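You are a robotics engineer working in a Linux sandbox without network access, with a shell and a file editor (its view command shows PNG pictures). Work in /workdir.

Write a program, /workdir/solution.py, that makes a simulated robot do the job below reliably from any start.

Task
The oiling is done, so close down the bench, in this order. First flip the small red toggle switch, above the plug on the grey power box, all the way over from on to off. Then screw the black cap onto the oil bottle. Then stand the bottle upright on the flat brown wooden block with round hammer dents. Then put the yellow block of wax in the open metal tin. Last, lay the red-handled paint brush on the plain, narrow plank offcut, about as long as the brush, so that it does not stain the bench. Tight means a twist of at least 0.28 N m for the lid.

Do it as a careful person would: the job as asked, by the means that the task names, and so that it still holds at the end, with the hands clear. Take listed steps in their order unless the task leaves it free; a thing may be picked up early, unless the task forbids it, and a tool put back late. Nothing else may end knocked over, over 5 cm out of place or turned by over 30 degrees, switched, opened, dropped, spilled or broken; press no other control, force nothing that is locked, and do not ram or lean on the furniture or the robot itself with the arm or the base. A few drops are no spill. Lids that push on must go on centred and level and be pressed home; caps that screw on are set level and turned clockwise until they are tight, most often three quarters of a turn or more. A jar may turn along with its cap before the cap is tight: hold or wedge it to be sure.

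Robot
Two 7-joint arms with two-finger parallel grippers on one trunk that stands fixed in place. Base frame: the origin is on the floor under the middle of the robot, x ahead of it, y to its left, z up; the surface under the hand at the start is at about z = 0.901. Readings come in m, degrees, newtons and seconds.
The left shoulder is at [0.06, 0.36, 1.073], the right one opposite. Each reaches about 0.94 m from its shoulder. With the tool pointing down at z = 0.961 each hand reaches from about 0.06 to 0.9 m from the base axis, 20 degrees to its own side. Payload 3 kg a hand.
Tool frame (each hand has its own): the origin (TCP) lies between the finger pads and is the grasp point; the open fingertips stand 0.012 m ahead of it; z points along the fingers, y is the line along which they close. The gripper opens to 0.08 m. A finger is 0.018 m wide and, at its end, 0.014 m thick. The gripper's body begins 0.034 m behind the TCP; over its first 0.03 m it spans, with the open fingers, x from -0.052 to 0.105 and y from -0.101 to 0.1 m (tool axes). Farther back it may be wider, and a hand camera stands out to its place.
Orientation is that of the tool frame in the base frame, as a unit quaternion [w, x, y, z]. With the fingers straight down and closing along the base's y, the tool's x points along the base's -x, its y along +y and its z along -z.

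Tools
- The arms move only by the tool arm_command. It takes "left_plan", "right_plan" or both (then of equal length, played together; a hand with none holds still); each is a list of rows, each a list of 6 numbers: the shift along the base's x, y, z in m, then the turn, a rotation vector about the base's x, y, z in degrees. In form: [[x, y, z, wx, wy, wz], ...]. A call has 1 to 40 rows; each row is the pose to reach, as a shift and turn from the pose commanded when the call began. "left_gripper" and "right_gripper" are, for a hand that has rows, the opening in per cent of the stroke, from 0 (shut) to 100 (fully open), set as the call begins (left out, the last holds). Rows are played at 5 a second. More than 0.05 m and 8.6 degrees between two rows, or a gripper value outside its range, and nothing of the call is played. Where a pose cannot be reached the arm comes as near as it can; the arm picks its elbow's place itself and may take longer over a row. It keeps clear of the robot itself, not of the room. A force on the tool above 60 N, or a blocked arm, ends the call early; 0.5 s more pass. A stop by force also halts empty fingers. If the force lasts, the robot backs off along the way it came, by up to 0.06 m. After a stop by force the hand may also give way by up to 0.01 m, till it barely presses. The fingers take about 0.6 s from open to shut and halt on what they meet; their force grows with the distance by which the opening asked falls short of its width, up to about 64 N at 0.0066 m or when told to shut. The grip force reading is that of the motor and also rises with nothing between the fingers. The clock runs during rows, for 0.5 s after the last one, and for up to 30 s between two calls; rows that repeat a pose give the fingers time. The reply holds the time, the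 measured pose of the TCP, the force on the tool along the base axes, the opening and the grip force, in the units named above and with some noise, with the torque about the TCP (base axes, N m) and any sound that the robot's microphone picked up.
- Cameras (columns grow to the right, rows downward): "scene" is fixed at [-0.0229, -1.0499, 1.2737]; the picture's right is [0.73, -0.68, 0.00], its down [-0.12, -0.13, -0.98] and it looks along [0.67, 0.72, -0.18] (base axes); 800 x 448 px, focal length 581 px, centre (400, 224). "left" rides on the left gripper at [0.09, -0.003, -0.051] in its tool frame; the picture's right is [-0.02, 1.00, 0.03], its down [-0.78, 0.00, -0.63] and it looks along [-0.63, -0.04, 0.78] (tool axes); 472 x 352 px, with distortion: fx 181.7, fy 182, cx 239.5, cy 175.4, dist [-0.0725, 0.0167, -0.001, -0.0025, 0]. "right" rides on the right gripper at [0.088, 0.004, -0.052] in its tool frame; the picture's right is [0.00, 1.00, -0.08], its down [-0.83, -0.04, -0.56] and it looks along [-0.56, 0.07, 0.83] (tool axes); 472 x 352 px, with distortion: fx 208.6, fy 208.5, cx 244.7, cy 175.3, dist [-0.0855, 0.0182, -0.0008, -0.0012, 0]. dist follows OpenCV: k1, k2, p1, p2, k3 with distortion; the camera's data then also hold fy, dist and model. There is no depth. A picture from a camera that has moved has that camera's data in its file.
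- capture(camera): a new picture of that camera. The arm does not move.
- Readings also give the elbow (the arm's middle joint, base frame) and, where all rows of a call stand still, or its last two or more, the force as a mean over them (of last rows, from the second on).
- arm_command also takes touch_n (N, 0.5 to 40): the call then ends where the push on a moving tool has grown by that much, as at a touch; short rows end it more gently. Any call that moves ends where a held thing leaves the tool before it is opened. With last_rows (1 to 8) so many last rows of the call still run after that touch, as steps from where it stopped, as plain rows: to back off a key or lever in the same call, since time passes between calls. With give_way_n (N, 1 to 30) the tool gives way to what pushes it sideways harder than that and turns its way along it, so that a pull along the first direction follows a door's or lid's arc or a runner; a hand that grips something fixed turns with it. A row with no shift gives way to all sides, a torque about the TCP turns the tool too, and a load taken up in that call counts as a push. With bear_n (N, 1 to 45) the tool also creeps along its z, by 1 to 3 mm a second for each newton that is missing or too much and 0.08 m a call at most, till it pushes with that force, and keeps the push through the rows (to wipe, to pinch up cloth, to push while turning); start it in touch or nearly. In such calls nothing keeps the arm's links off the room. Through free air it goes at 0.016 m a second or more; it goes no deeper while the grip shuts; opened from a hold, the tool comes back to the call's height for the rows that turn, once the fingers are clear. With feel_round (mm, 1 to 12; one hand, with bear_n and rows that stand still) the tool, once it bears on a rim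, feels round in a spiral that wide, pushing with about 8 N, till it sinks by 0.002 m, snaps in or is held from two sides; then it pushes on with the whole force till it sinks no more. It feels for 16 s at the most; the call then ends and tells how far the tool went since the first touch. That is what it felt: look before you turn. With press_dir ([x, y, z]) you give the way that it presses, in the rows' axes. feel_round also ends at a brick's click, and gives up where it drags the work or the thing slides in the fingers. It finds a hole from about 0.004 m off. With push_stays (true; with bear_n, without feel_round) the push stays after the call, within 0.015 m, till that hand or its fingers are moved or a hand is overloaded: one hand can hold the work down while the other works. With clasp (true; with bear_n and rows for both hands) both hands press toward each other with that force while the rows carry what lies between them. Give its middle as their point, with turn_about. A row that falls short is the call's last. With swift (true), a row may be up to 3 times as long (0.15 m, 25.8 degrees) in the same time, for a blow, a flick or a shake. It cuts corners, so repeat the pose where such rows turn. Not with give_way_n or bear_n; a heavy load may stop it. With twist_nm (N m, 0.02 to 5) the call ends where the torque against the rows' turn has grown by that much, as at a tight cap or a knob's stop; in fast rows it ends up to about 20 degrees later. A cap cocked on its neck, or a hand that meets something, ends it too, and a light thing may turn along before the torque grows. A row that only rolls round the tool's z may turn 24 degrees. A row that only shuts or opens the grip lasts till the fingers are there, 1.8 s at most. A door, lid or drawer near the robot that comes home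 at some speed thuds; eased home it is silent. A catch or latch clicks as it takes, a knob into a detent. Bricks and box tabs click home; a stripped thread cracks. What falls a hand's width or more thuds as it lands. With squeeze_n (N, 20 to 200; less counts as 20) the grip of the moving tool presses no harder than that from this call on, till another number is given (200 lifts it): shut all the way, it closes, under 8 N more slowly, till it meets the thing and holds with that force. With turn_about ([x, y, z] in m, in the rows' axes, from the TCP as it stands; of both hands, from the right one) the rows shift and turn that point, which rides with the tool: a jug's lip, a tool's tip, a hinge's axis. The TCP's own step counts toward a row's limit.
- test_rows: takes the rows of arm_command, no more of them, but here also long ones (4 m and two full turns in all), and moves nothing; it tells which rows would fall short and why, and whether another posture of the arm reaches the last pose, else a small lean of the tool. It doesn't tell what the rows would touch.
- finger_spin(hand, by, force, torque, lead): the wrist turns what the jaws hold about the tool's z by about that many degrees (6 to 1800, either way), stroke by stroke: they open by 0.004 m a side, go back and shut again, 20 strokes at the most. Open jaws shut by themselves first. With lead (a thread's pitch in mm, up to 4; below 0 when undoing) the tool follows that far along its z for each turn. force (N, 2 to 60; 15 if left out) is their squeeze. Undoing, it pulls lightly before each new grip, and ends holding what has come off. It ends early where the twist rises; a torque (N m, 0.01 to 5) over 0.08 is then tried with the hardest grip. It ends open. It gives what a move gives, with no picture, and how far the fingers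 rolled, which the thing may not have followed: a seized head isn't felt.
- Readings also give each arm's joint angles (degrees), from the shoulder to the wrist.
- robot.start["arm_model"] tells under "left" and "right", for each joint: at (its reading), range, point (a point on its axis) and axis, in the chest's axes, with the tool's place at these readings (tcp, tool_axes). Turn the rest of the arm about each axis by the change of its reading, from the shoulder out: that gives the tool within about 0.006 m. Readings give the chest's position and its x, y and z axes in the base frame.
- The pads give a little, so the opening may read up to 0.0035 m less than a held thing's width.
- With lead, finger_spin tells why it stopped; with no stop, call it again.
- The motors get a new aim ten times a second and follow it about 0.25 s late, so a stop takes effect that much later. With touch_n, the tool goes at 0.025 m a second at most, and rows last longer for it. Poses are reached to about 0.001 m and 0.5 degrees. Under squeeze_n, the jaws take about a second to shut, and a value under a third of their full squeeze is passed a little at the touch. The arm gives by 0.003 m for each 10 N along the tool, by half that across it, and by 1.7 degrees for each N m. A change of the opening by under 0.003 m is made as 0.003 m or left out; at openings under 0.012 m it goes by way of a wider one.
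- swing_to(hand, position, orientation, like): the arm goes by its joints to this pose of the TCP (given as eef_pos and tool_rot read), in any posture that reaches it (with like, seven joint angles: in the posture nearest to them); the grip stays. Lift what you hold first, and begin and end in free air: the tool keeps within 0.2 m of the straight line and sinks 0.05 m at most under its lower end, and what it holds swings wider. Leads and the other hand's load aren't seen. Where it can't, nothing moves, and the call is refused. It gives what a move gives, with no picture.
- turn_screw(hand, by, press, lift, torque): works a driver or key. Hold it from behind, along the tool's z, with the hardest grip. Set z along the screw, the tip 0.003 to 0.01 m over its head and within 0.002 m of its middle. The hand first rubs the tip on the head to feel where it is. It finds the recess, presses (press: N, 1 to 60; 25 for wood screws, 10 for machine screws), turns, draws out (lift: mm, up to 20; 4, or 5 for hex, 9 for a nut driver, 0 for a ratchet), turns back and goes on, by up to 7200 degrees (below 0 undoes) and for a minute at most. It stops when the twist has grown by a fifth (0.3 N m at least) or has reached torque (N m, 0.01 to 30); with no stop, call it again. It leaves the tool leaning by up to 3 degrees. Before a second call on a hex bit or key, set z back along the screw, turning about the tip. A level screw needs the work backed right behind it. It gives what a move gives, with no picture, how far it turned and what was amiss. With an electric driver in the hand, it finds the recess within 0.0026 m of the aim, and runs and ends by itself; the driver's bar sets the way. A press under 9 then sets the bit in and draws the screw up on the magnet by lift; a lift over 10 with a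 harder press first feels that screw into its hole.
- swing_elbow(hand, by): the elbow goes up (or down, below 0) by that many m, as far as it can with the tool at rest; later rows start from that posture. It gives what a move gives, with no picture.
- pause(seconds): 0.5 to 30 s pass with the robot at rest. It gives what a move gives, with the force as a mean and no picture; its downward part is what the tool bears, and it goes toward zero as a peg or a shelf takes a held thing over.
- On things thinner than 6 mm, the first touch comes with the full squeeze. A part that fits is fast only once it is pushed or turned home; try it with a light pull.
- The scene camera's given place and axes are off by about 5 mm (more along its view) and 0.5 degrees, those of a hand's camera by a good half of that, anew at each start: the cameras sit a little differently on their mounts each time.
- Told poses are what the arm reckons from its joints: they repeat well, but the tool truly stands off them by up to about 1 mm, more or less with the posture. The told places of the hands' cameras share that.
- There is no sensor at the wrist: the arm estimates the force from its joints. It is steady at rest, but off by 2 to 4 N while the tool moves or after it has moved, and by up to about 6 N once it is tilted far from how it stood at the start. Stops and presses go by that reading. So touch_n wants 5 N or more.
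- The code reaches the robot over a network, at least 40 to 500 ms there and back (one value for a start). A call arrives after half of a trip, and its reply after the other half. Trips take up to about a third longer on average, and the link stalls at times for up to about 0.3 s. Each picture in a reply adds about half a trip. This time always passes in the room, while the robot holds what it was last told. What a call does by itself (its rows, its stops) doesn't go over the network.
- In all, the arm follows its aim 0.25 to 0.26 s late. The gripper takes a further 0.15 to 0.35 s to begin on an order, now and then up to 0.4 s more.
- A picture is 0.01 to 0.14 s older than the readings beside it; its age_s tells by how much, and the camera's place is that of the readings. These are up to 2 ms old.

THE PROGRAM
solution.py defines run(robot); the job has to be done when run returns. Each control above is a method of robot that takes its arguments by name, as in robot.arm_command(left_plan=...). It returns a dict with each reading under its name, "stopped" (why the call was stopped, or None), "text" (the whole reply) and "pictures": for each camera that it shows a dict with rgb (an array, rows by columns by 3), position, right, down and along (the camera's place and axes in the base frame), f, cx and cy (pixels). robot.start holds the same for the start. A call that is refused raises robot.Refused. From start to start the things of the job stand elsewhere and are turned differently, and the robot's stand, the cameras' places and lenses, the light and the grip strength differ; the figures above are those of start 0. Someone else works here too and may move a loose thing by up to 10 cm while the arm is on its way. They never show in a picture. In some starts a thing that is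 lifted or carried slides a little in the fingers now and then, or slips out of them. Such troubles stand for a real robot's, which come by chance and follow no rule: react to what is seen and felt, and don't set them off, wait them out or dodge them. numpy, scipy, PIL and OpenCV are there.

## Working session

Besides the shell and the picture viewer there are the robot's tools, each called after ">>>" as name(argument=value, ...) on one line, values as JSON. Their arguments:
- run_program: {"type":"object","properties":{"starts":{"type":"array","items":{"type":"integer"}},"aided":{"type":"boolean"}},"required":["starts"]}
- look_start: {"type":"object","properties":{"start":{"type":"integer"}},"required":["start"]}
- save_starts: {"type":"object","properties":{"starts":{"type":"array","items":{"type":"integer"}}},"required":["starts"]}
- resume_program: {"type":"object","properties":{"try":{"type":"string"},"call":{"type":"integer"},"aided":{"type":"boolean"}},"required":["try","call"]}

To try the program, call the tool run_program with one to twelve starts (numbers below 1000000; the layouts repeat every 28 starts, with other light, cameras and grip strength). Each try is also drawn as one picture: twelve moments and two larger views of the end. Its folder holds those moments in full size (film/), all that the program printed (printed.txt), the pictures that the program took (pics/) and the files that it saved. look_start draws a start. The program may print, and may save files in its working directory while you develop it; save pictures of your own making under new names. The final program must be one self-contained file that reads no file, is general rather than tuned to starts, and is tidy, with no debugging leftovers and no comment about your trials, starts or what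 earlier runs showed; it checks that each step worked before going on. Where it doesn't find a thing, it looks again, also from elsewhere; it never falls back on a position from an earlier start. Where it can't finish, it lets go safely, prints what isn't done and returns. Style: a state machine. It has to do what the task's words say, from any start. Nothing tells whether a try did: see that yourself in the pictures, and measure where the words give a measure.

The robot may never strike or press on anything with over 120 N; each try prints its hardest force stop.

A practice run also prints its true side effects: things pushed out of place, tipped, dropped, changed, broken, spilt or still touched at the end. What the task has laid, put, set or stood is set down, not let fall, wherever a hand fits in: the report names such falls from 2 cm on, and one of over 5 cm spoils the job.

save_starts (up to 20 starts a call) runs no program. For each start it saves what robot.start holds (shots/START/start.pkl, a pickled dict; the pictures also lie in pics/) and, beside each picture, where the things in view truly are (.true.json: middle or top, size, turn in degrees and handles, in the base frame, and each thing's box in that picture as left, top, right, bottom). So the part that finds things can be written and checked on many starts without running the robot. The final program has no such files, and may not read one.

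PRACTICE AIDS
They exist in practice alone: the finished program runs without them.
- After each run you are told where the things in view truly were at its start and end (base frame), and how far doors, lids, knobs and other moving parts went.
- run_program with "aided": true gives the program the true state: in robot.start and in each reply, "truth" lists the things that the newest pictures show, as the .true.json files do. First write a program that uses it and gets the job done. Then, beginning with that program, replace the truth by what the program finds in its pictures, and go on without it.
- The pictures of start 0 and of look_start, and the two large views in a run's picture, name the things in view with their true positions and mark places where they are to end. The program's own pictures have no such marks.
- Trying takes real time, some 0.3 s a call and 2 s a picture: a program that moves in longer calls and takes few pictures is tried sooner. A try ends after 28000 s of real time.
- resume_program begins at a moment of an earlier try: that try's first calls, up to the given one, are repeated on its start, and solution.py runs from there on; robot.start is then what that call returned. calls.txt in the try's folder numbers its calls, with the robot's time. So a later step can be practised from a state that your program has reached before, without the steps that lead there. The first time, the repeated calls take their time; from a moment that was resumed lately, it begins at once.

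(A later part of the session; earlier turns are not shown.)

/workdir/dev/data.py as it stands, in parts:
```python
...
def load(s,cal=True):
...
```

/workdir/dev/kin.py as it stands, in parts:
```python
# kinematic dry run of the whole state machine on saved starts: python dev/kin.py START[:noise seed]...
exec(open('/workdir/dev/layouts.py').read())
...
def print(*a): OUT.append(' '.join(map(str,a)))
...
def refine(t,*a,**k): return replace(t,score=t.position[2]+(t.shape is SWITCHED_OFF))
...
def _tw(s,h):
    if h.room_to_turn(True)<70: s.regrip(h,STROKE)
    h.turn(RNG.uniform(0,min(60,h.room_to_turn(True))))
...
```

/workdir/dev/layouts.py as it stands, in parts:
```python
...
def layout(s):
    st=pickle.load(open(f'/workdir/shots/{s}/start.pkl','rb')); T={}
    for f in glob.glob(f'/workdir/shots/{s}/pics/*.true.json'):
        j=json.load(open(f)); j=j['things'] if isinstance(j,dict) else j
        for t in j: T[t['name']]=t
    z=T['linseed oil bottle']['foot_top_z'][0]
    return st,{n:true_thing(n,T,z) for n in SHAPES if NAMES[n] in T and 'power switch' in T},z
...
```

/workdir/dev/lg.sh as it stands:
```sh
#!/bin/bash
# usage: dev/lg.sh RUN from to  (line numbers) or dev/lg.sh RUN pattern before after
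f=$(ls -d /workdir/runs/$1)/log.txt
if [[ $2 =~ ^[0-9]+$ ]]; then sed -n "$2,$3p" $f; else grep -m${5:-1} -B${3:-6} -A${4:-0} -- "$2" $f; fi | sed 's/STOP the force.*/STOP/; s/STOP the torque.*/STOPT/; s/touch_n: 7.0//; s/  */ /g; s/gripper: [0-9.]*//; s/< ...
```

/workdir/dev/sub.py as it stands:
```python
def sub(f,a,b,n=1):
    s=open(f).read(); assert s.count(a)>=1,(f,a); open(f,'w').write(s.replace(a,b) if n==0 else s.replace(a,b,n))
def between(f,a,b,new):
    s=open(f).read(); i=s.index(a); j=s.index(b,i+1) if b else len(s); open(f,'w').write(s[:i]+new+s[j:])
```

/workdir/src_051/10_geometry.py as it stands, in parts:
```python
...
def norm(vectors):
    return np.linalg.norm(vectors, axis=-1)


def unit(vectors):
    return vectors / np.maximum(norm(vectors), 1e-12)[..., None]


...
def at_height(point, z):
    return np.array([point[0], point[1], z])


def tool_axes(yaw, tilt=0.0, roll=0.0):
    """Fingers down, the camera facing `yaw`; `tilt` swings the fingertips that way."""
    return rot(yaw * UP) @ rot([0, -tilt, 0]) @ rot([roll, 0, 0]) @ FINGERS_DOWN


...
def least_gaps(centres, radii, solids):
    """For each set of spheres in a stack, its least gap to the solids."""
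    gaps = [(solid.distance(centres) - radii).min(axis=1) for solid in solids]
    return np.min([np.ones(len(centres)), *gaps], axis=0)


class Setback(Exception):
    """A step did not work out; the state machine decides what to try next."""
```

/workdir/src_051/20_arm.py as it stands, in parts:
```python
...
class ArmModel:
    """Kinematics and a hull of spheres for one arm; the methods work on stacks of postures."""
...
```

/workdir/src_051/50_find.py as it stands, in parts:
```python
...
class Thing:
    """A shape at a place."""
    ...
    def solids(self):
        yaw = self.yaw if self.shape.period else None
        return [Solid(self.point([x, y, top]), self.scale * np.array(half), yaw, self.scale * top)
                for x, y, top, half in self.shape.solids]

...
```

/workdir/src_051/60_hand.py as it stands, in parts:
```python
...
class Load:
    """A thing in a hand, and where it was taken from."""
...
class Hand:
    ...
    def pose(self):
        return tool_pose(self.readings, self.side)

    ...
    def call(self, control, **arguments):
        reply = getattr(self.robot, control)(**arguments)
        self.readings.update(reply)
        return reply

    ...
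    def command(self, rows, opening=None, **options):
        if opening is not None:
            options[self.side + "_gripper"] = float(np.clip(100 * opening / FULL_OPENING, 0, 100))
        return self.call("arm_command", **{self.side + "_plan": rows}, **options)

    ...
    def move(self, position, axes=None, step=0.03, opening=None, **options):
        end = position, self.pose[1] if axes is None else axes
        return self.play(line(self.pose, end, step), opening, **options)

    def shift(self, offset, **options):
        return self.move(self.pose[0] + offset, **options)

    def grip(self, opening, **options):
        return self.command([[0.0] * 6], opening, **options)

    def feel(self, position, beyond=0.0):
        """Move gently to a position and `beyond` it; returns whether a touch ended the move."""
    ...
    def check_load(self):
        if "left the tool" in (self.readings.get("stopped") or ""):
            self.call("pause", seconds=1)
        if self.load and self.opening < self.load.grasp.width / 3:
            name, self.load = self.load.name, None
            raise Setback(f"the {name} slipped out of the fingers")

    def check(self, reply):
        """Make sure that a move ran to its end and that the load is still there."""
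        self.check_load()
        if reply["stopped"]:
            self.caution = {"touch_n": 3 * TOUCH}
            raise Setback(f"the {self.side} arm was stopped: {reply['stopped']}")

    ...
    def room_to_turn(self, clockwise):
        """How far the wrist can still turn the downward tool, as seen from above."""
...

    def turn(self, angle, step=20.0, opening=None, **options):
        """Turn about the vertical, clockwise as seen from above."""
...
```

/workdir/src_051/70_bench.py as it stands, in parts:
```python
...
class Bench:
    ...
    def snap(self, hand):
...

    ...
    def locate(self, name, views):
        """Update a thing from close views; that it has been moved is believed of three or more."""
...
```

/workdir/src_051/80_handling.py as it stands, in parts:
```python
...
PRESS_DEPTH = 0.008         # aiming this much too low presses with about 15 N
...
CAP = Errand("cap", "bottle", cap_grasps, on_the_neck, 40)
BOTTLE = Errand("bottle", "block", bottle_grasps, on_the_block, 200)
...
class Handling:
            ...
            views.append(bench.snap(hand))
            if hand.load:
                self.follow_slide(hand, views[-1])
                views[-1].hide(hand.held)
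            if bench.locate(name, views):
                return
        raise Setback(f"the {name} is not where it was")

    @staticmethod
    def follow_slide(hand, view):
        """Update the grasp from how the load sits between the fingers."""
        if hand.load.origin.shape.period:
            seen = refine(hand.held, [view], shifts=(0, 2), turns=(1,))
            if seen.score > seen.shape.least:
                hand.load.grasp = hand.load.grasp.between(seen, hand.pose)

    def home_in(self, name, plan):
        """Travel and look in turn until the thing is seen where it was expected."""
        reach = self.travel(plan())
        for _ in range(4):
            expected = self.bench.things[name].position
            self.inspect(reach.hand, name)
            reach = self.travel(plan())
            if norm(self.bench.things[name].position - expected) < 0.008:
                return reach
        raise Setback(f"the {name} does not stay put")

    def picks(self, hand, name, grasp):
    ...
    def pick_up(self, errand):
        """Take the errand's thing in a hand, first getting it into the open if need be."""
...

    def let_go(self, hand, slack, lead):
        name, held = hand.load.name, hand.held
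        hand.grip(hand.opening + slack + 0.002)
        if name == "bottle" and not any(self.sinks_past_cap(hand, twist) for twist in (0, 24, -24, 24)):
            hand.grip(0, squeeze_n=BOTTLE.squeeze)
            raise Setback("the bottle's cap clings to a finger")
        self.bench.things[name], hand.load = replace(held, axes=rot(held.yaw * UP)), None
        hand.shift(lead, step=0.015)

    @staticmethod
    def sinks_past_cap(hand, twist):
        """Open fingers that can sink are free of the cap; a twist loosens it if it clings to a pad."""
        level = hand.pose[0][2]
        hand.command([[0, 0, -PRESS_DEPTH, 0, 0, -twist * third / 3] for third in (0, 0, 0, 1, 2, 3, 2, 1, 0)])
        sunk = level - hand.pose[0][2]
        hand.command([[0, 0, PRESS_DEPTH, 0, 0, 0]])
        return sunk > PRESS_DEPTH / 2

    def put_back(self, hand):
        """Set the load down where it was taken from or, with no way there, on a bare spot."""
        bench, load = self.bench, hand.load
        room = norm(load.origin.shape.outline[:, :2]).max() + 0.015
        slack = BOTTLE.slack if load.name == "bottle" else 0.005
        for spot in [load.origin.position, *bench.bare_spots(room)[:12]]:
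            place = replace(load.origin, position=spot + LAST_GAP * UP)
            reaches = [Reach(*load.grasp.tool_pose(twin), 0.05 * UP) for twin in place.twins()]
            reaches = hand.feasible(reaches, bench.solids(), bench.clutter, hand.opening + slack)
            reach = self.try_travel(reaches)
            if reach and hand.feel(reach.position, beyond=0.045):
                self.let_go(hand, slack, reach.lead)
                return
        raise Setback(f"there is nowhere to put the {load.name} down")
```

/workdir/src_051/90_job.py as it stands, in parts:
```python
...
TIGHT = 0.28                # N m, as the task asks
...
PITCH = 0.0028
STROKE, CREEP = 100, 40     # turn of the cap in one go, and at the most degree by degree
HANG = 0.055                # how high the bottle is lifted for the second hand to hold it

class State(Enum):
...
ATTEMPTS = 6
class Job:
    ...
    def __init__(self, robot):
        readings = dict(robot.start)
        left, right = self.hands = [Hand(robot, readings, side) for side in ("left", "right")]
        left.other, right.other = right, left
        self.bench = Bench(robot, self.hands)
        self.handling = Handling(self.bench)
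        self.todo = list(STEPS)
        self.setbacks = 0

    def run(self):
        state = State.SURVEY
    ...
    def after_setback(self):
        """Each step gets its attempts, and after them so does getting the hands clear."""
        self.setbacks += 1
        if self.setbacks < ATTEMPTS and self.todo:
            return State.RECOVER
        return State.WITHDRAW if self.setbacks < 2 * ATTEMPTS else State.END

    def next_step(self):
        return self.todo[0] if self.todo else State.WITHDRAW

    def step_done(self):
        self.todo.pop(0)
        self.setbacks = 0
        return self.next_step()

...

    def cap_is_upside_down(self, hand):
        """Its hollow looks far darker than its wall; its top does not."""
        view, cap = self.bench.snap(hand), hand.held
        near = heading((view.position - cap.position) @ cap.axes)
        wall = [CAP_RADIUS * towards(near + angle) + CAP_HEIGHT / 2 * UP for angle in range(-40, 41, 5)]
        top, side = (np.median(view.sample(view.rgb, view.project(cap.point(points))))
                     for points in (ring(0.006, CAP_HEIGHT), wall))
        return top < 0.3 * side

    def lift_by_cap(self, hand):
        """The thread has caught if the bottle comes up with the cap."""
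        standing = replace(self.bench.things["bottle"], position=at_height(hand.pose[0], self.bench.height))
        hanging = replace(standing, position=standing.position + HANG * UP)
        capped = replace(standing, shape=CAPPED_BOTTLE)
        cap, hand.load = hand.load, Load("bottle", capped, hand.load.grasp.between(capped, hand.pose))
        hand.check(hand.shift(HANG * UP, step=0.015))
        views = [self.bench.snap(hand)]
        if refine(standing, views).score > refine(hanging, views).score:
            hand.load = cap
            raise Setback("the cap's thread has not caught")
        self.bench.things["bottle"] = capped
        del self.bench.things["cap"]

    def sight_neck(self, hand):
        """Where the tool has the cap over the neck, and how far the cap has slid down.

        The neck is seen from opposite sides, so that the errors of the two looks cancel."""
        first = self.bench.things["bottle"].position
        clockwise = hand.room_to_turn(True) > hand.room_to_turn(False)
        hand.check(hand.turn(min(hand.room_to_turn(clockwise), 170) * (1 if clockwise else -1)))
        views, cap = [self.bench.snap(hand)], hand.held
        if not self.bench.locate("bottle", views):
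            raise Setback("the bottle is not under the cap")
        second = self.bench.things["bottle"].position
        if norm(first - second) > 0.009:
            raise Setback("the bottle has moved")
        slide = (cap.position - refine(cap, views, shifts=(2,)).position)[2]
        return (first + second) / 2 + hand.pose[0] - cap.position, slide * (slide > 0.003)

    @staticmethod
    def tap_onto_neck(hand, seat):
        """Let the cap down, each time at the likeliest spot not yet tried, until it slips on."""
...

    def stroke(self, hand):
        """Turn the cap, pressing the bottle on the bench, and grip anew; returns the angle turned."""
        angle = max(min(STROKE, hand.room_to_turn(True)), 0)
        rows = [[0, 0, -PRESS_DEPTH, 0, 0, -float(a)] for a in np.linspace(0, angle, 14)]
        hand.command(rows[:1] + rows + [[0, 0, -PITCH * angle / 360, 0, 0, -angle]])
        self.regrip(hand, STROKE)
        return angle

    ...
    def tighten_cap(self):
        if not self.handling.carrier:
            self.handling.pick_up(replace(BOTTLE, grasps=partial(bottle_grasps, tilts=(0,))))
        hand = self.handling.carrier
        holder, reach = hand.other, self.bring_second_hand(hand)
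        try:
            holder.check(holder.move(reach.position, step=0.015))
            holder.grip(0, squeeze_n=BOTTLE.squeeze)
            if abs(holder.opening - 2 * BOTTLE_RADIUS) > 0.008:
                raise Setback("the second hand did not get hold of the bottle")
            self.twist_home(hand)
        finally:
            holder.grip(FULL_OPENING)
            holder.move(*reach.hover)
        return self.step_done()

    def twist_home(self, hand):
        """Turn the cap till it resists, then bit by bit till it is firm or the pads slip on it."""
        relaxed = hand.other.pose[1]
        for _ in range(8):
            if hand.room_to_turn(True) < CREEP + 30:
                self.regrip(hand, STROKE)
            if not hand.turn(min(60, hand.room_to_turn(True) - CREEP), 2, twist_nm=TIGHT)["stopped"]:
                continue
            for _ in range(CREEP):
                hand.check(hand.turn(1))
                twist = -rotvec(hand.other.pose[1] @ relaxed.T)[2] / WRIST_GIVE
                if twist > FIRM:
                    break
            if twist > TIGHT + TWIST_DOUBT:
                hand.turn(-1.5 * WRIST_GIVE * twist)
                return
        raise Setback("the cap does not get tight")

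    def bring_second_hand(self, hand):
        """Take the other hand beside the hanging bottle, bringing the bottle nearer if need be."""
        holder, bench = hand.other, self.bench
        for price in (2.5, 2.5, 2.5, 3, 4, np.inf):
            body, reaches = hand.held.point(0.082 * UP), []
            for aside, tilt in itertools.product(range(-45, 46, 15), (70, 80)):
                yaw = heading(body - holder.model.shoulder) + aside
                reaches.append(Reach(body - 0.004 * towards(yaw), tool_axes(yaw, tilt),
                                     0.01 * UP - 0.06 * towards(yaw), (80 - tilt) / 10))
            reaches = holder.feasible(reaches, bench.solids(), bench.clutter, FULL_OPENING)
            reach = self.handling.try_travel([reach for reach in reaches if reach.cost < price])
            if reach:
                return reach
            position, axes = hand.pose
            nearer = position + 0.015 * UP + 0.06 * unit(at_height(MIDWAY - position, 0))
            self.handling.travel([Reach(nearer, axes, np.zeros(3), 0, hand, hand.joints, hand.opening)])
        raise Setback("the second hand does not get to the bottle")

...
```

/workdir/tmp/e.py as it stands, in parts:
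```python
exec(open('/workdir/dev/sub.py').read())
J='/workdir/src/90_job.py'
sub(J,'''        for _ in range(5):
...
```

```bash
cd /workdir && cat dev/layouts.py | head -40; cat > tmp/circ.py <<'EOF'
exec(open('/workdir/dev/layouts.py').read())
res={}
for s in list(range(40))+list(range(1008,1108)):
    try: st,th,z=layout(s)
    except Exception as e: continue
    if 'bottle' not in th: continue
    M=ArmModel(st,'right'); sol=[x for k,v in th.items() if k in('power box','beam') for x in v.solids()]
    p=th['bottle'].position+0.171*UP
    C=np.array([p+M.body[:,:3]@tool_axes(a).T for a in range(0,360,10)])
    g=least_gaps(C,M.body[:,3],sol)
    res.setdefault(s%28,[]).append(round(g.min(),3))
for k in sorted(res): print(k,[float(x) for x in res[k]])
print(st['arm_model']['right']['range'],st['arm_model']['left']['range'])
EOF
python tmp/circ.py
```

```text
exec(open('/workdir/dev/data.py').read())
import json
class FakeRobot:
    def __init__(s,st): s.start=st
def layout(s):
    st=pickle.load(open(f'/workdir/shots/{s}/start.pkl','rb')); T={}
    for f in glob.glob(f'/workdir/shots/{s}/pics/*.true.json'):
        j=json.load(open(f)); j=j['things'] if isinstance(j,dict) else j
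        for t in j: T[t['name']]=t
    z=T['linseed oil bottle']['foot_top_z'][0]
    return st,{n:true_thing(n,T,z) for n in SHAPES if NAMES[n] in T and 'power switch' in T},z
if sys.argv[0].endswith('layouts.py'):
  for s in range(40):
    st,th,z=layout(s); miss=[n for n in SHAPES if n not in th]
    if miss: print(s,miss)
0 [0.199, 0.193, 0.2, 0.2, 0.2, 0.198]
1 [0.287, 0.288, 0.283, 0.286, 0.286, 0.286]
2 [0.188, 0.189, 0.194, 0.192, 0.191, 0.193]
3 [0.201, 0.201, 0.201, 0.201, 0.201, 0.201]
4 [0.306, 0.307, 0.307, 0.304, 0.307, 0.31]
5 [0.12, 0.12, 0.12, 0.12, 0.12, 0.12]
6 [0.188, 0.188, 0.186, 0.185, 0.186, 0.188]
7 [0.207, 0.208, 0.213, 0.207, 0.211, 0.205]
8 [0.214, 0.213, 0.218, 0.218, 0.216, 0.211]
9 [0.174, 0.174, 0.173, 0.177, 0.173, 0.177]
10 [0.181, 0.183, 0.178, 0.184, 0.178, 0.18]
11 [0.143, 0.142, 0.141, 0.143, 0.142, 0.142]
12 [0.16, 0.158, 0.159, 0.161, 0.16]
13 [0.186, 0.184, 0.182, 0.187, 0.185]
14 [0.181, 0.177, 0.179, 0.177, 0.178]
15 [0.219, 0.214, 0.217, 0.212, 0.218]
16 [0.216, 0.219, 0.222, 0.217]
17 [0.153, 0.153, 0.152, 0.154]
18 [0.214, 0.211, 0.214, 0.213]
19 [0.193, 0.194, 0.195, 0.196]
20 [0.147, 0.145, 0.147, 0.145]
21 [0.21, 0.212, 0.212, 0.212]
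22 [0.194, 0.191, 0.193, 0.193]
23 [0.142, 0.144, 0.144, 0.144]
24 [0.223, 0.223, 0.225, 0.225]
25 [0.207, 0.208, 0.214, 0.214]
26 [0.151, 0.151, 0.152, 0.151]
27 [0.171, 0.167, 0.169, 0.169]
[[-164.0, 164.0], [-99.0, 99.0], [-164.0, 164.0], [6.0, 174.0], [-164.0, 164.0], [-33.0, 179.0], [-209.0, 119.0]] [[-164.0, 164.0], [-99.0, 99.0], [-164.0, 164.0], [6.0, 174.0], [-164.0, 164.0], [-33.0, 179.0], [-209.0, 119.0]]
```

```bash
cd /workdir && cat > tmp/e1.py <<'EOF'
exec(open('/workdir/dev/sub.py').read())
H='src/80_handling.py'; J='src/90_job.py'
between(H,'    def let_go(self','    def put_back(self','''    def let_go(self, hand, slack, lead):
        """Open the fingers and draw back, but not while the load clings to one of the pads."""
        name, held, width, end = hand.load.name, hand.held, hand.opening, hand.pose[0] + lead
        for twist, patience in ((0, 0), (24, 10), (-24, 20), (24, 30)):
            hand.grip(width + slack + 0.002)
            if patience:
                hand.call("pause", seconds=patience)
            if self.sinks_past_cap(hand, twist) if name == "bottle" else self.rises_empty(hand, lead, width):
                self.bench.things[name], hand.load = replace(held, axes=rot(held.yaw * UP)), None
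                hand.move(end, step=0.015)
                return
        hand.grip(0)
        raise Setback(f"the {name} clings to a finger")

    @staticmethod
    def sinks_past_cap(hand, twist):
        """Open fingers that can sink are free of the cap; the twist helps to shed it."""
        level = hand.pose[0][2]
        hand.command([[0, 0, -PRESS_DEPTH, 0, 0, -twist * k / 3] for k in (0, 0, 0, 1, 2, 3, 2, 1, 0)])
        sunk = level - hand.pose[0][2]
        hand.command([[0, 0, PRESS_DEPTH, 0, 0, 0]])
        return sunk > PRESS_DEPTH / 2

    @staticmethod
    def rises_empty(hand, lead, width):
        """Draw back a little and pinch; if the load has come along, take it down again."""
        rest = hand.pose[0]
        hand.shift(0.03 * unit(lead), step=0.015)
        hand.grip(width - 0.008)
        if hand.opening < width - 0.004:
            return True
        hand.feel(rest)
        return False

''')
sub(J,'''STROKE, CREEP = 100, 40     # turn of the cap in one go, and at the most degree by degree
''','''STROKE, CREEP = 60, 40      # turn of the cap in one go, and at the most degree by degree
''')
sub(J,'''        self.setbacks = 0

    def run''','''        self.setbacks = dict.fromkeys(State, 0)
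        self.loose_cap = None

    def run''')
between(J,'        self.setbacks += 1','    def next_step','''        step = self.next_step()
        self.setbacks[step] += 1
        if self.setbacks[step] < ATTEMPTS and self.todo:
            return State.RECOVER
        return State.WITHDRAW if self.setbacks[step] < 2 * ATTEMPTS else State.END

''')
sub(J,'''        self.todo.pop(0)
        self.setbacks = 0
''','''        self.todo.pop(0)
''')
between(J,'''        hand.grip(0, squeeze_n=BOTTLE.squeeze)
        turned = 0''','    def cap_is_upside_down','''        self.screw_on(hand)
        capped = Thing(CAPPED_BOTTLE, at_height(hand.pose[0], self.bench.height), np.eye(3))
        self.loose_cap = hand.load
        self.bench.things["bottle"] = capped
        del self.bench.things["cap"]
        hand.load = Load("bottle", capped, hand.load.grasp.between(capped, hand.pose))
        return self.step_done()

''')
between(J,'    def lift_by_cap','    @staticmethod\n    def tap_onto_neck','''    def sight_neck(self, hand):
        """Where the tool has the cap over the neck, and how far the cap has slid down.

        The neck is seen from opposite sides, so that the errors of the two looks cancel.
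        The second look leaves the wrist wound back all the way."""
        necks = []
        for room in (180, 0):
            hand.check(hand.turn(room - hand.room_to_turn(False)))
            views, cap = [self.bench.snap(hand)], hand.held
            if not self.bench.locate("bottle", views):
                raise Setback("the bottle is not under the cap")
            necks.append(self.bench.things["bottle"].position)
        if norm(necks[0] - necks[1]) > 0.009:
            raise Setback("the bottle has moved")
        slide = (cap.position - refine(cap, views, shifts=(2,)).position)[2]
        return np.mean(necks, axis=0) + hand.pose[0] - cap.position, slide * (slide > 0.003)

''')
between(J,'    def stroke(self','        holder, reach = hand.other','''    @staticmethod
    def screw_on(hand):
        """Run the cap down in a single turn of the wrist, pressing the bottle on the bench."""
        hand.grip(0, squeeze_n=BOTTLE.squeeze)
        angle = hand.room_to_turn(True)
        rows = [[0, 0, -PRESS_DEPTH - PITCH * a / 360, 0, 0, -a] for a in np.linspace(0, angle, 38).tolist()]
        hand.command(rows[:1] + rows + [[0, 0, -PITCH * angle / 360, 0, 0, -angle]])

    def tighten_cap(self):
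        hand = self.lift_by_cap()
        hand.check(hand.turn(min(hand.room_to_turn(True) - 2 * STROKE - CREEP, 0)))
''')
sub(J,'''    def twist_home(self, hand):''','''    def lift_by_cap(self):
        """The thread has caught if the bottle comes up with the cap; returns the hand that has it."""
        bench, hand = self.bench, self.handling.carrier
        if hand:
            hand.check(hand.shift(HANG * UP, step=0.015))
        else:
            self.handling.pick_up(replace(BOTTLE, grasps=partial(bottle_grasps, tilts=(0,))))
            hand = self.handling.carrier
        views, hanging = [bench.snap(hand)], replace(hand.held, shape=SHAPES["bottle"])
        standing = replace(hanging, position=at_height(hanging.position, bench.height))
        if refine(standing, views).score > refine(hanging, views).score:
            bench.things["bottle"], hand.load = standing, self.loose_cap
            self.todo.insert(0, State.SEAT_CAP)
            raise Setback("the cap's thread has not caught")
        return hand

    def twist_home(self, hand):''')
sub(J,'''            if hand.room_to_turn(True) < CREEP + 30:
                self.regrip(hand, STROKE)
            if not hand.turn(min(60, hand.room_to_turn(True) - CREEP), 2, twist_nm=TIGHT)["stopped"]:''','''            if hand.room_to_turn(True) < CREEP + STROKE / 2:
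                self.regrip(hand)
            if not hand.turn(min(STROKE, hand.room_to_turn(True) - CREEP), 2, twist_nm=TIGHT)["stopped"]:''')
sub(J,'''    def bring_second_hand(self''','''    @staticmethod
    def regrip(hand):
        hand.grip(2 * CAP_RADIUS + CAP.slack)
        hand.turn(-2 * STROKE)
        hand.grip(0, squeeze_n=BOTTLE.squeeze)
        hand.check_load()

    def bring_second_hand(self''')
sub('dev/kin.py','s.regrip(h,STROKE)','s.regrip(h)')
EOF
python tmp/e1.py && dev/b.sh && sed -n '/def seat_cap/,/def bring_second/p' src/90_job.py && time python dev/kin.py $(seq 0 39)
```

```text
    def seat_cap(self):
        handling = self.handling
        handling.pick_up(CAP)
        if self.cap_is_upside_down(handling.carrier):
            handling.turn_over(CAP)
            handling.pick_up(CAP)
        hand, seat = handling.carrier, handling.carry(CAP).position[2]
        over_neck, slide = self.sight_neck(hand)
        self.tap_onto_neck(hand, at_height(over_neck, seat + slide))
        if slide:
            hand.grip(2 * CAP_RADIUS + CAP.slack)
            hand.move(at_height(hand.pose[0], seat))
        self.screw_on(hand)
        capped = Thing(CAPPED_BOTTLE, at_height(hand.pose[0], self.bench.height), np.eye(3))
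        self.loose_cap = hand.load
        self.bench.things["bottle"] = capped
        del self.bench.things["cap"]
        hand.load = Load("bottle", capped, hand.load.grasp.between(capped, hand.pose))
        return self.step_done()

    def cap_is_upside_down(self, hand):
        """Its hollow looks far darker than its wall; its top does not."""
        view, cap = self.bench.snap(hand), hand.held
        near = heading((view.position - cap.position) @ cap.axes)
        wall = [CAP_RADIUS * towards(near + angle) + CAP_HEIGHT / 2 * UP for angle in range(-40, 41, 5)]
        top, side = (np.median(view.sample(view.rgb, view.project(cap.point(points))))
                     for points in (ring(0.006, CAP_HEIGHT), wall))
        return top < 0.3 * side

    def sight_neck(self, hand):
        """Where the tool has the cap over the neck, and how far the cap has slid down.

        The neck is seen from opposite sides, so that the errors of the two looks cancel.
        The second look leaves the wrist wound back all the way."""
        necks = []
        for room in (180, 0):
            hand.check(hand.turn(room - hand.room_to_turn(False)))
            views, cap = [self.bench.snap(hand)], hand.held
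            if not self.bench.locate("bottle", views):
                raise Setback("the bottle is not under the cap")
            necks.append(self.bench.things["bottle"].position)
        if norm(necks[0] - necks[1]) > 0.009:
            raise Setback("the bottle has moved")
        slide = (cap.position - refine(cap, views, shifts=(2,)).position)[2]
        return np.mean(necks, axis=0) + hand.pose[0] - cap.position, slide * (slide > 0.003)

    @staticmethod
    def tap_onto_neck(hand, seat):
        """Let the cap down, each time at the likeliest spot not yet tried, until it slips on."""
        spots = seat + lattice(*[np.linspace(-0.005, 0.005, 26)] * 2, [0])
        chances, axes = np.exp(-(norm(spots - seat) / 0.002) ** 2), tool_axes(heading(-hand.pose[1][:, 0]))
        for _ in range(50):
            spot = spots[chances.argmax()]
            above = seat[2] + BOTTLE_HEIGHT - CAP_SEAT + 0.0055
            hand.play([(at_height(point, above), axes) for point in (hand.pose[0], spot)])
            hand.feel(spot, beyond=0.004)
            if hand.pose[0][2] < seat[2] + 0.005:
                return
            chances *= 1 - 0.95 * np.exp(-(norm((spots - hand.pose[0])[:, :2]) / 0.0008) ** 2)
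        raise Setback("the cap does not go on the neck")

    @staticmethod
    def screw_on(hand):
        """Run the cap down in a single turn of the wrist, pressing the bottle on the bench."""
        hand.grip(0, squeeze_n=BOTTLE.squeeze)
        angle = hand.room_to_turn(True)
        rows = [[0, 0, -PRESS_DEPTH - PITCH * a / 360, 0, 0, -a] for a in np.linspace(0, angle, 38).tolist()]
        hand.command(rows[:1] + rows + [[0, 0, -PITCH * angle / 360, 0, 0, -angle]])

    def tighten_cap(self):
        hand = self.lift_by_cap()
        hand.check(hand.turn(min(hand.room_to_turn(True) - 2 * STROKE - CREEP, 0)))
        holder, reach = hand.other, self.bring_second_hand(hand)
        try:
            holder.check(holder.move(reach.position, step=0.015))
            holder.grip(0, squeeze_n=BOTTLE.squeeze)
            if abs(holder.opening - 2 * BOTTLE_RADIUS) > 0.008:
                raise Setback("the second hand did not get hold of the bottle")
            self.twist_home(hand)
        finally:
            holder.grip(FULL_OPENING)
            holder.move(*reach.hover)
        return self.step_done()

    def lift_by_cap(self):
        """The thread has caught if the bottle comes up with the cap; returns the hand that has it."""
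        bench, hand = self.bench, self.handling.carrier
        if hand:
            hand.check(hand.shift(HANG * UP, step=0.015))
        else:
            self.handling.pick_up(replace(BOTTLE, grasps=partial(bottle_grasps, tilts=(0,))))
            hand = self.handling.carrier
        views, hanging = [bench.snap(hand)], replace(hand.held, shape=SHAPES["bottle"])
        standing = replace(hanging, position=at_height(hanging.position, bench.height))
        if refine(standing, views).score > refine(hanging, views).score:
            bench.things["bottle"], hand.load = standing, self.loose_cap
            self.todo.insert(0, State.SEAT_CAP)
            raise Setback("the cap's thread has not caught")
        return hand

    def twist_home(self, hand):
        """Turn the cap till it resists, then bit by bit till it is firm or the pads slip on it."""
        relaxed = hand.other.pose[1]
        for _ in range(8):
            if hand.room_to_turn(True) < CREEP + STROKE / 2:
                self.regrip(hand)
            if not hand.turn(min(STROKE, hand.room_to_turn(True) - CREEP), 2, twist_nm=TIGHT)["stopped"]:
                continue
            for _ in range(CREEP):
                hand.check(hand.turn(1))
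                twist = -rotvec(hand.other.pose[1] @ relaxed.T)[2] / WRIST_GIVE
                if twist > FIRM:
                    break
            if twist > TIGHT + TWIST_DOUBT:
                hand.turn(-1.5 * WRIST_GIVE * twist)
                return
        raise Setback("the cap does not get tight")

    @staticmethod
    def regrip(hand):
        hand.grip(2 * CAP_RADIUS + CAP.slack)
        hand.turn(-2 * STROKE)
        hand.grip(0, squeeze_n=BOTTLE.squeeze)
        hand.check_load()

    def bring_second_hand(self, hand):
0 L0 
1 L1 
2 L2 gap 0.019 SEAT_CAP
3 L3 
4 L4 [open finger]
5 L5 
6 L6 
7 L7 
8 L8 [detour cap] [detour wax]
9 L9 
10 L10 [detour cap] [put_back]
11 L11 [open finger]
12 L12 
13 L13 [detour wax]
14 L14 [drag_free] SEAT_CAP: no hand can take the cap to the bottle [detour cap] [detour wax]
15 L15 [detour wax]
16 L16 [detour cap] [put_back]
17 L17 
18 L18 
19 L19 
20 L20 
21 L21 
22 L22 [open finger]
23 L23 [detour cap] [detour wax]
24 L24 
25 L25 [detour cap]
26 L26 
27 L27 
28 L0 
29 L1 
30 L2 [detour cap]
31 L3 
32 L4 [open finger] [put_back]
33 L5 
34 L6 
35 L7 
36 L8 [detour cap] [detour wax]
37 L9 
38 L10 [put_back]
39 L11 [open finger] [detour cap]
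real	2m18.403s
user	4m24.131s
sys	0m0.508s
```

>>> run_program(starts=[130,131,133,135])

```text
start 130: the program ran to its end; ended at 267 s after 132 calls; force stops 0; side effects: none; picture: runs/058_start130/film.png
truly, at the start (base frame, m): power switch middle [0.774, -0.678, 1.1], turned to 24.9 degrees (shut -25.0, open 25.0); linseed oil bottle middle [0.545, -0.073, 0.978], turned 139.0 degrees; striking block middle [0.629, -0.159, 0.906], turned -46.0 degrees; beeswax block middle [0.535, -0.426, 0.906], turned -115.0 degrees; open tin middle [0.796, -0.379, 0.925], turned -19.0 degrees; paint brush middle [0.584, -0.571, 0.902], turned -45.0 degrees; wood offcut middle [0.384, -0.082, 0.912], turned -128.0 degrees
truly, at the end (base frame, m): power switch middle [0.774, -0.678, 1.088], turned to -25.0 degrees (shut -25.0, open 25.0); linseed oil bottle middle [0.629, -0.16, 1.001], turned -110.0 degrees; striking block middle [0.629, -0.159, 0.906], turned -46.0 degrees; beeswax block middle [0.799, -0.38, 0.927], turned 7.0 degrees; open tin middle [0.799, -0.38, 0.925], turned -21.0 degrees; paint brush middle [0.389, -0.084, 0.939], turned -128.0 degrees; wood offcut middle [0.384, -0.082, 0.912], turned -128.0 degrees
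truly, parts that move: power switch turns from -25 (shut) to 25 (open) degrees: 24.9 at the start, -25 to 24.9 on the way, -25 at the end; vice jaw slides from -70 (shut) to 49 (open) mm: -0 at the start, -0 to -0 on the way, -0 at the end; square lock nut turns from 0 (shut) to 180 (open) degrees: 180 at the start, 180 to 180 on the way, 180 at the end; vice handle turns from 0 (shut) to 360 (open) degrees: -0 at the start, -0 to -0 on the way, -0 at the end; second timber screw slides from 0 (shut) to 35 (open) mm: 0 at the start, 0 to 0 on the way, 0 at the end; first timber screw slides from 0 (shut) to 35 (open) mm: 0 at the start, 0 to 0 on the way, 0 at the end; bolt drawer slides from 0 (shut) to 330 (open) mm: 0 at the start, 0 to 0 on the way, 0 at the end
arm gap 0.019 call 62 move<tighten_cap
arm gap 0.019 call 63 grip<tighten_cap
twist n3 max 0.75 end 0.34
arm gap 0.018 call 67 grip<tighten_cap
All done.

start 131: the program ran to its end; ended at 252 s after 134 calls; force stops 0; side effects: none; picture: runs/058_start131/film.png
truly, at the start (base frame, m): power switch middle [0.744, -0.667, 1.111], turned to 24.9 degrees (shut -25.0, open 25.0); linseed oil bottle middle [0.548, -0.228, 0.988], turned 56.0 degrees; striking block middle [0.559, -0.018, 0.916], turned 158.0 degrees; beeswax block middle [0.603, -0.324, 0.916], turned 152.0 degrees; open tin middle [0.786, -0.38, 0.936], turned -36.0 degrees; paint brush middle [0.564, -0.538, 0.913], turned -47.0 degrees; wood offcut middle [0.303, -0.106, 0.921], turned 52.0 degrees
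truly, at the end (base frame, m): power switch middle [0.744, -0.667, 1.098], turned to -25.0 degrees (shut -25.0, open 25.0); linseed oil bottle middle [0.557, -0.017, 1.012], turned 158.0 degrees; striking block middle [0.559, -0.018, 0.916], turned 158.0 degrees; beeswax block middle [0.783, -0.382, 0.938], turned 80.0 degrees; open tin middle [0.783, -0.382, 0.936], turned -33.0 degrees; paint brush middle [0.302, -0.104, 0.945], turned -129.0 degrees; wood offcut middle [0.303, -0.106, 0.921], turned 52.0 degrees
truly, parts that move: power switch turns from -25 (shut) to 25 (open) degrees: 24.9 at the start, -25 to 24.9 on the way, -25 at the end; vice jaw slides from -70 (shut) to 49 (open) mm: -0 at the start, -0 to -0 on the way, -0 at the end; vice handle turns from 0 (shut) to 360 (open) degrees: -0 at the start, -0 to -0 on the way, -0 at the end; bolt drawer slides from 0 (shut) to 330 (open) mm: 0 at the start, 0 to 0 on the way, 0 at the end; second timber screw slides from 0 (shut) to 35 (open) mm: 0 at the start, 0 to 0 on the way, 0 at the end
twist n5 max 0.88 end 0.47
LAY_BRUSH: the brush slipped out of the fingers
All done.

start 133: the program ran to its end; ended at 196 s after 129 calls; force stops 0; side effects: none; picture: runs/058_start133/film.png
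truly, at the start (base frame, m): power switch middle [0.949, 0.237, 1.115], turned to 24.9 degrees (shut -25.0, open 25.0); linseed oil bottle middle [0.496, 0.308, 0.993], turned 129.0 degrees; striking block middle [0.361, 0.524, 0.921], turned -175.0 degrees; beeswax block middle [0.596, 0.251, 0.921], turned 82.0 degrees; open tin middle [0.768, 0.486, 0.94], turned -176.0 degrees; paint brush middle [0.75, 0.169, 0.917], turned 8.0 degrees; wood offcut middle [0.33, 0.228, 0.926], turned 36.0 degrees; oak peg middle [0.59, 0.505, 0.921], turned -65.0 degrees; wood chip middle [0.654, 0.407, 0.911], turned 175.0 degrees; wooden mallet middle [0.584, 0.816, 0.944], turned 94.0 degrees; second timber screw middle [0.744, 0.763, 1.061], slid to 0.0 (shut 0.0, open 0.035)
truly, at the end (base frame, m): power switch middle [0.949, 0.237, 1.102], turned to -25.0 degrees (shut -25.0, open 25.0); linseed oil bottle middle [0.361, 0.525, 1.018], turned -146.0 degrees; striking block middle [0.361, 0.524, 0.921], turned -175.0 degrees; beeswax block middle [0.772, 0.491, 0.942], turned -113.0 degrees; open tin middle [0.771, 0.491, 0.94], turned -176.0 degrees; paint brush middle [0.328, 0.227, 0.952], turned 35.0 degrees; wood offcut middle [0.33, 0.228, 0.926], turned 36.0 degrees; lid middle [0.361, 0.525, 1.097], turned 30.0 degrees; oak peg middle [0.5, 0.809, 0.921], turned -87.0 degrees
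truly, parts that move: power switch turns from -25 (shut) to 25 (open) degrees: 24.9 at the start, -25 to 24.9 on the way, -25 at the end; second timber screw slides from 0 (shut) to 35 (open) mm: 0 at the start, 0 to 0 on the way, 0 at the end; vice jaw slides from -70 (shut) to 49 (open) mm: -0 at the start, -0 to -0 on the way, -0 at the end; vice handle turns from 0 (shut) to 360 (open) degrees: -0 at the start, -0 to -0 on the way, -0 at the end; square lock nut turns from 0 (shut) to 180 (open) degrees: 180 at the start, 180 to 180 on the way, 180 at the end; bolt drawer slides from 0 (shut) to 330 (open) mm: 0 at the start, 0 to 0 on the way, 0 at the end
twist n9 max 0.88 end 0.20
All done.

start 135: the program ran to its end; ended at 264 s after 126 calls; force stops 0; side effects: none; picture: runs/058_start135/film.png
truly, at the start (base frame, m): power switch middle [0.802, -0.642, 1.108], turned to 24.9 degrees (shut -25.0, open 25.0); linseed oil bottle middle [0.678, -0.284, 0.986], turned -179.0 degrees; striking block middle [0.734, -0.122, 0.915], turned 62.0 degrees; beeswax block middle [0.615, -0.389, 0.914], turned 38.0 degrees; open tin middle [0.879, -0.402, 0.933], turned 112.0 degrees; paint brush middle [0.623, -0.506, 0.91], turned -51.0 degrees; wood offcut middle [0.529, -0.145, 0.919], turned -50.0 degrees; lid middle [0.586, -0.317, 0.91], turned -43.0 degrees; vice jaw middle [0.533, -0.564, 0.835], slid to -0.0 (shut -0.07, open 0.049); battery charger middle [0.735, -0.442, 0.929], turned -49.0 degrees
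truly, at the end (base frame, m): power switch middle [0.802, -0.642, 1.095], turned to -25.0 degrees (shut -25.0, open 25.0); linseed oil bottle middle [0.732, -0.12, 1.013], turned -76.0 degrees; striking block middle [0.734, -0.122, 0.915], turned 62.0 degrees; beeswax block middle [0.884, -0.403, 0.935], turned 159.0 degrees; open tin middle [0.883, -0.403, 0.933], turned 113.0 degrees; paint brush middle [0.529, -0.142, 0.945], turned -51.0 degrees; wood offcut middle [0.529, -0.145, 0.919], turned -50.0 degrees
truly, parts that move: power switch turns from -25 (shut) to 25 (open) degrees: 24.9 at the start, -25 to 24.9 on the way, -25 at the end; vice jaw slides from -70 (shut) to 49 (open) mm: -0 at the start, -0 to -0 on the way, -0 at the end; square lock nut turns from 0 (shut) to 180 (open) degrees: 180 at the start, 180 to 180 on the way, 180 at the end; vice handle turns from 0 (shut) to 360 (open) degrees: -0 at the start, -0 to -0 on the way, -0 at the end; second timber screw slides from 0 (shut) to 35 (open) mm: 0 at the start, 0 to 0 on the way, 0 at the end
twist n3 max 0.81 end 0.30
All done.
```

```bash
cd /workdir; dev/lg.sh 058_start130 sight_neck 2 34; echo; dev/lg.sh 058_start130 rises_empty 3 12; for s in 131 133 135; do grep twists runs/058_start$s/log.txt; done; echo; dev/lg.sh 058_start131 '## LAY' 12 3
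```

```text
 locate bottle True [544.8 -72.1 894.3] yaw0 s0.35 
38 t74 r go n1 p545.3,-71.2,1107.4 o30.4 F0,-0,-2 Mz0.17 q-33,4,65,111,-4,68,78 
39 t76 r turn<sight_neck<seat_cap n6 p544.8,-71.0,1107.1 o30.4 F-1,1,-2 Mz0.12 q 
40 snap#17 r sight_neck<seat_cap
 locate bottle True [544.4 -72.6 894.3] yaw0 s0.41 
41 t80 r turn<sight_neck<seat_cap n10 p545.7,-71.0,1107.5 o30.4 F-2,-1,-3 Mz0.07 q 
42 snap#18 r sight_neck<seat_cap
 locate bottle True [545.6 -72.6 894.3] yaw0 s0.42 
 refine sight_neck [ 545.4 -70.9 1089.9] yaw-120 s0.31
43 t82 r tap_onto_neck<seat_cap n2 p544.9,-73.1,1082.5 o30.4 F-1,-0,-1 Mz0.08 q 
44 t83 r feel<tap_onto_neck<seat_cap n7 p544.9,-72.8,1079.1 o30.4 F-1,-2,-1 Mz0.08 q STOP
45 t84 r tap_onto_neck<seat_cap n2 p545.3,-72.2,1082.3 o30.4 F-1,-2,-3 Mz0.24 q 
46 t86 r feel<tap_onto_neck<seat_cap n8 p546.1,-71.1,1079.2 o30.4 F-2,-2,-2 Mz0.17 q STOP
47 t87 r tap_onto_neck<seat_cap n2 p546.1,-73.8,1082.4 o30.4 F-1,-0,-2 Mz0.31 q 
48 t88 r feel<tap_onto_neck<seat_cap n7 p546.2,-73.7,1079.2 o30.4 F-1,-0,-1 Mz0.13 q STOP
49 t90 r tap_onto_neck<seat_cap n2 p546.1,-72.1,1082.5 o30.4 F1,1,-2 Mz0.15 q 
50 t91 r feel<tap_onto_neck<seat_cap n7 p545.7,-72.0,1079.1 o30.4 F1,0,-1 Mz0.04 q STOP
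51 t92 r tap_onto_neck<seat_cap n2 p544.6,-72.2,1082.2 o30.4 F-0,0,-2 Mz0.08 q 
52 t94 r feel<tap_onto_neck<seat_cap n8 p544.8,-72.3,1079.1 o30.4 F-1,-0,-1 Mz0.34 q STOP
53 t95 r tap_onto_neck<seat_cap n2 p544.8,-73.5,1082.1 o30.4 F-2,0,-1 Mz0.28 q 
54 t97 r feel<tap_onto_neck<seat_cap n7 p544.5,-74.5,1069.7 o30.4 F-2,-0,-0 Mz0.18 q STOP
55 t99 r grip<screw_on<seat_cap n1 p544.5,-74.5,1069.7 o30.2 F-2,0,-1 Mz0.17 q squeeze_n: 200,  
56 t108 r screw_on<seat_cap n40 p544.9,-74.1,1066.9 o30.2 F-0,-2,0 Mz0.17 q 
57 t109 r move<shift<lift_by_cap n4 p544.8,-74.0,1122.2 o30.2 F1,-1,-6 Mz0.12 q 
58 snap#19 r lift_by_cap<tighten_cap
 refine lift_by_cap [546.4 -77.2 894.3] yaw0 s0.13
 refine lift_by_cap [544.6 -73.9 949.6] yaw0 s0.30
59 t112 r turn<tighten_cap n7 p544.6,-73.9,1122.7 o30.2 F-0,0,-3 Mz0.20 q 
60 t118 l go<bring_second_hand<tighten_cap n22 p524.8,-12.3,1043.1 o79.9 F-0,-1,1 Mz-0.29 q131,-82,-88,143,20,-23,-101  
61 t121 l go<bring_second_hand<tighten_cap n0 p524.3,-11.8,1043.4 o79.9 F-0,2,0 Mz-0.18 q140,-53,-114,137,-55,-33,-16 by: 0.3 
## arm gap 0.019 call 62 move<tighten_cap
62 t124 l move<tighten_cap n5 p543.3,-70.4,1030.1 o79.9 F2,-1,3 Mz-0.28 q 
## arm gap 0.019 call 63 grip<tighten_cap
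63 t125 l grip<tighten_cap n1 p543.2,-70.5,1030.1 o61.4 F2,-1,3 Mz-0.28 q squeeze_n: 200,  
64 t127 r turn<twist_home<tighten_cap n30 p544.7,-74.0,1122.8 o30.2 F-2,0,-4 Mz0.24 q twist_nm: 0.28 STOPT
65 t128 r turn<twist_home<tighten_cap n1 p544.8,-73.9,1122.4 o30.2 F-2,-1,-3 Mz0.54 q 
66 t129 r turn<twist_home<tighten_cap n1 p545.2,-73.8,1122.3 o30.2 F-1,-1,-4 Mz0.18 q 

97 t191 r go n4 p805.1,-377.3,1038.5 o39.2 F-4,0,-3 Mz0.10 q-32,30,30,112,-22,-12,-179 
98 t196 r feel<set_down<deliver n11 p791.7,-380.6,969.4 o39.2 F-4,-0,-3 Mz0.04 q 
99 t197 r grip<let_go<set_down n1 p791.7,-380.7,969.5 o44.3 F-4,-0,-3 Mz0.02 q  
100 t199 r move<shift<rises_empty n3 p796.5,-380.0,998.4 o44.3 F-5,-0,-3 Mz0.00 q 
101 t200 r grip<rises_empty<let_go n1 p796.5,-380.2,998.4 o31.3 F-5,0,-2 Mz0.04 q  
102 t202 r move<let_go<set_down n3 p804.0,-378.2,1039.6 o31.3 F-4,0,-3 Mz0.03 q 
103 t203 r move<rise<deliver n2 p803.4,-377.8,1090.0 o31.3 F-6,1,-2 Mz-0.05 q 
104 snap#26 r inspect<deliver<stow_wax
 yellow True [0.53]
 locate wax True [ 797.6 -379.4 898.3] yaw0 s0.00 
105 t210 r go n21 p638.5,-491.6,1016.3 o44.3 F1,-1,-1 Mz0.08 q39,38,-63,94,23,86,-60  
106 t213 r go n10 p558.7,-544.1,982.2 o44.3 F-2,0,-3 Mz-0.01 q61,31,-88,128,49,58,-11  
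107 t214 r go n0 p558.5,-544.6,981.9 o44.3 F-3,1,-2 Mz-0.05 q56,12,-79,130,28,47,2 by: 0.3 
108 snap#27 r seize<pick_up<deliver<lay_brush
 locate brush True [ 585.6 -571. 894.3] yaw-44 s0.42 
109 t216 r go n1 p558.8,-544.3,982.0 o44.3 F-2,1,-3 Mz0.10 q54,12,-78,130,29,48,2  
   twists [0.17, 0.3, 0.5, 0.88, 0.47]
   twists [0.22, 0.49, 0.52, 0.57, 0.52, 0.57, 0.54, 0.88, 0.2]
   twists [0.6, 0.81, 0.3]

89 snap#24 r inspect<deliver<stow_wax
 yellow True [0.67]
 locate wax True [ 783.6 -378.9 907.1] yaw0 s0.00 
90 t170 r go n18 p539.3,-508.8,991.2 o44.3 F-0,-2,1 Mz-0.20 q-10,-4,-9,137,12,42,20  
91 snap#25 r seize<pick_up<deliver<lay_brush
 locate brush True [ 565.9 -538. 903.1] yaw-47 s0.41 
92 t171 r go n1 p540.2,-509.5,989.8 o44.3 F-1,-1,0 Mz-0.20 q-10,-4,-9,137,12,42,20  
93 t176 r feel<seize<pick_up n16 p539.6,-510.9,923.1 o44.3 F-2,-0,-1 Mz-0.10 q STOP
94 t178 r grip<seize<pick_up n1 p539.5,-510.8,923.2 o22.7 F-4,-1,-2 Mz-0.12 q squeeze_n: 50,  
95 t179 r move<seize<pick_up n4 p540.7,-510.1,990.1 o10.8 F-0,-2,-2 Mz-0.28 q STOP the held thing left the tool; the commanded pose 
96 t181 l check_load<check<seize n0 p367.2,798.2,1338.0 o79.9 F1,-2,-2 Mz-0.03 q 
96 t181 r check_load<check<seize n0 p540.7,-510.1,990.1 o0.4 F-1,-2,-2 Mz-0.27 q 
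## LAY_BRUSH: the brush slipped out of the fingers
97 t184 r go<park<clear_hands n13 p366.6,-797.8,1338.1 o79.9 F-4,-0,1 Mz-0.17 q-24,1,-32,78,0,102,-55  
98 snap#26 l survey<survey
99 snap#27 r survey<survey
```

```bash
cd /workdir && cat dev/gh.py; for r in 037 038 051 058; do python dev/gh.py $r; done
```

```text
import re,glob,sys
for pat in sys.argv[1:]:
  out=[]
  for f in sorted(glob.glob('/workdir/runs/%s*/log.txt'%pat)):
    L=open(f).read().split('\n'); z=None; name=None
    for i,l in enumerate(L):
        m=re.search(r'locate (\w+) True \[\s*\S+\s+\S+\s+([\d.]+)',l)
        if m: name,z=m.group(1),float(m.group(2))
        if 'grip<seize' in l and name=='brush' and 'squeeze' in l:
            m=re.search(r' p\S+?,\S+?,(\S+) o(\S+)',l); sl=any('slipped' in x for x in L[i:i+12])
            out.append('%s:%.1f/%s%s%s'%(re.search(r'start(\d+)',f).group(1),float(m.group(1))-z,m.group(2),'T'*('STOP' in L[i-1]),' SLIP'*sl))
  print(pat,' '.join(out))
037 14:22.7/0.0 14:22.4/0.0 14:17.2/22.6 25:19.2/23.1T 5:19.1/23.4T 6:17.6/23.0
038 112:18.5/22.6T 113:18.9/22.7T 114:16.5/23.4T 115:11.6/30.4T 117:17.0/23.0T 118:18.3/23.1T 119:17.4/22.4T 120:10.9/25.4T 121:20.4/22.4T 126:18.1/22.9T
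051 116:19.2/23.0T 122:13.2/30.3T 123:18.9/22.6T 124:11.9/30.2T 125:18.7/22.8T SLIP 125:13.0/22.5T 127:17.1/22.7T 128:17.2/23.5T SLIP 129:18.9/22.3T 130:18.7/22.9T 132:18.9/22.8T 134:17.9/22.5T SLIP 134:12.2/30.1T
058 130:18.7/22.9T 131:20.1/22.7T SLIP 131:14.3/30.2T 133:18.5/22.7T 135:16.5/23.5T
```

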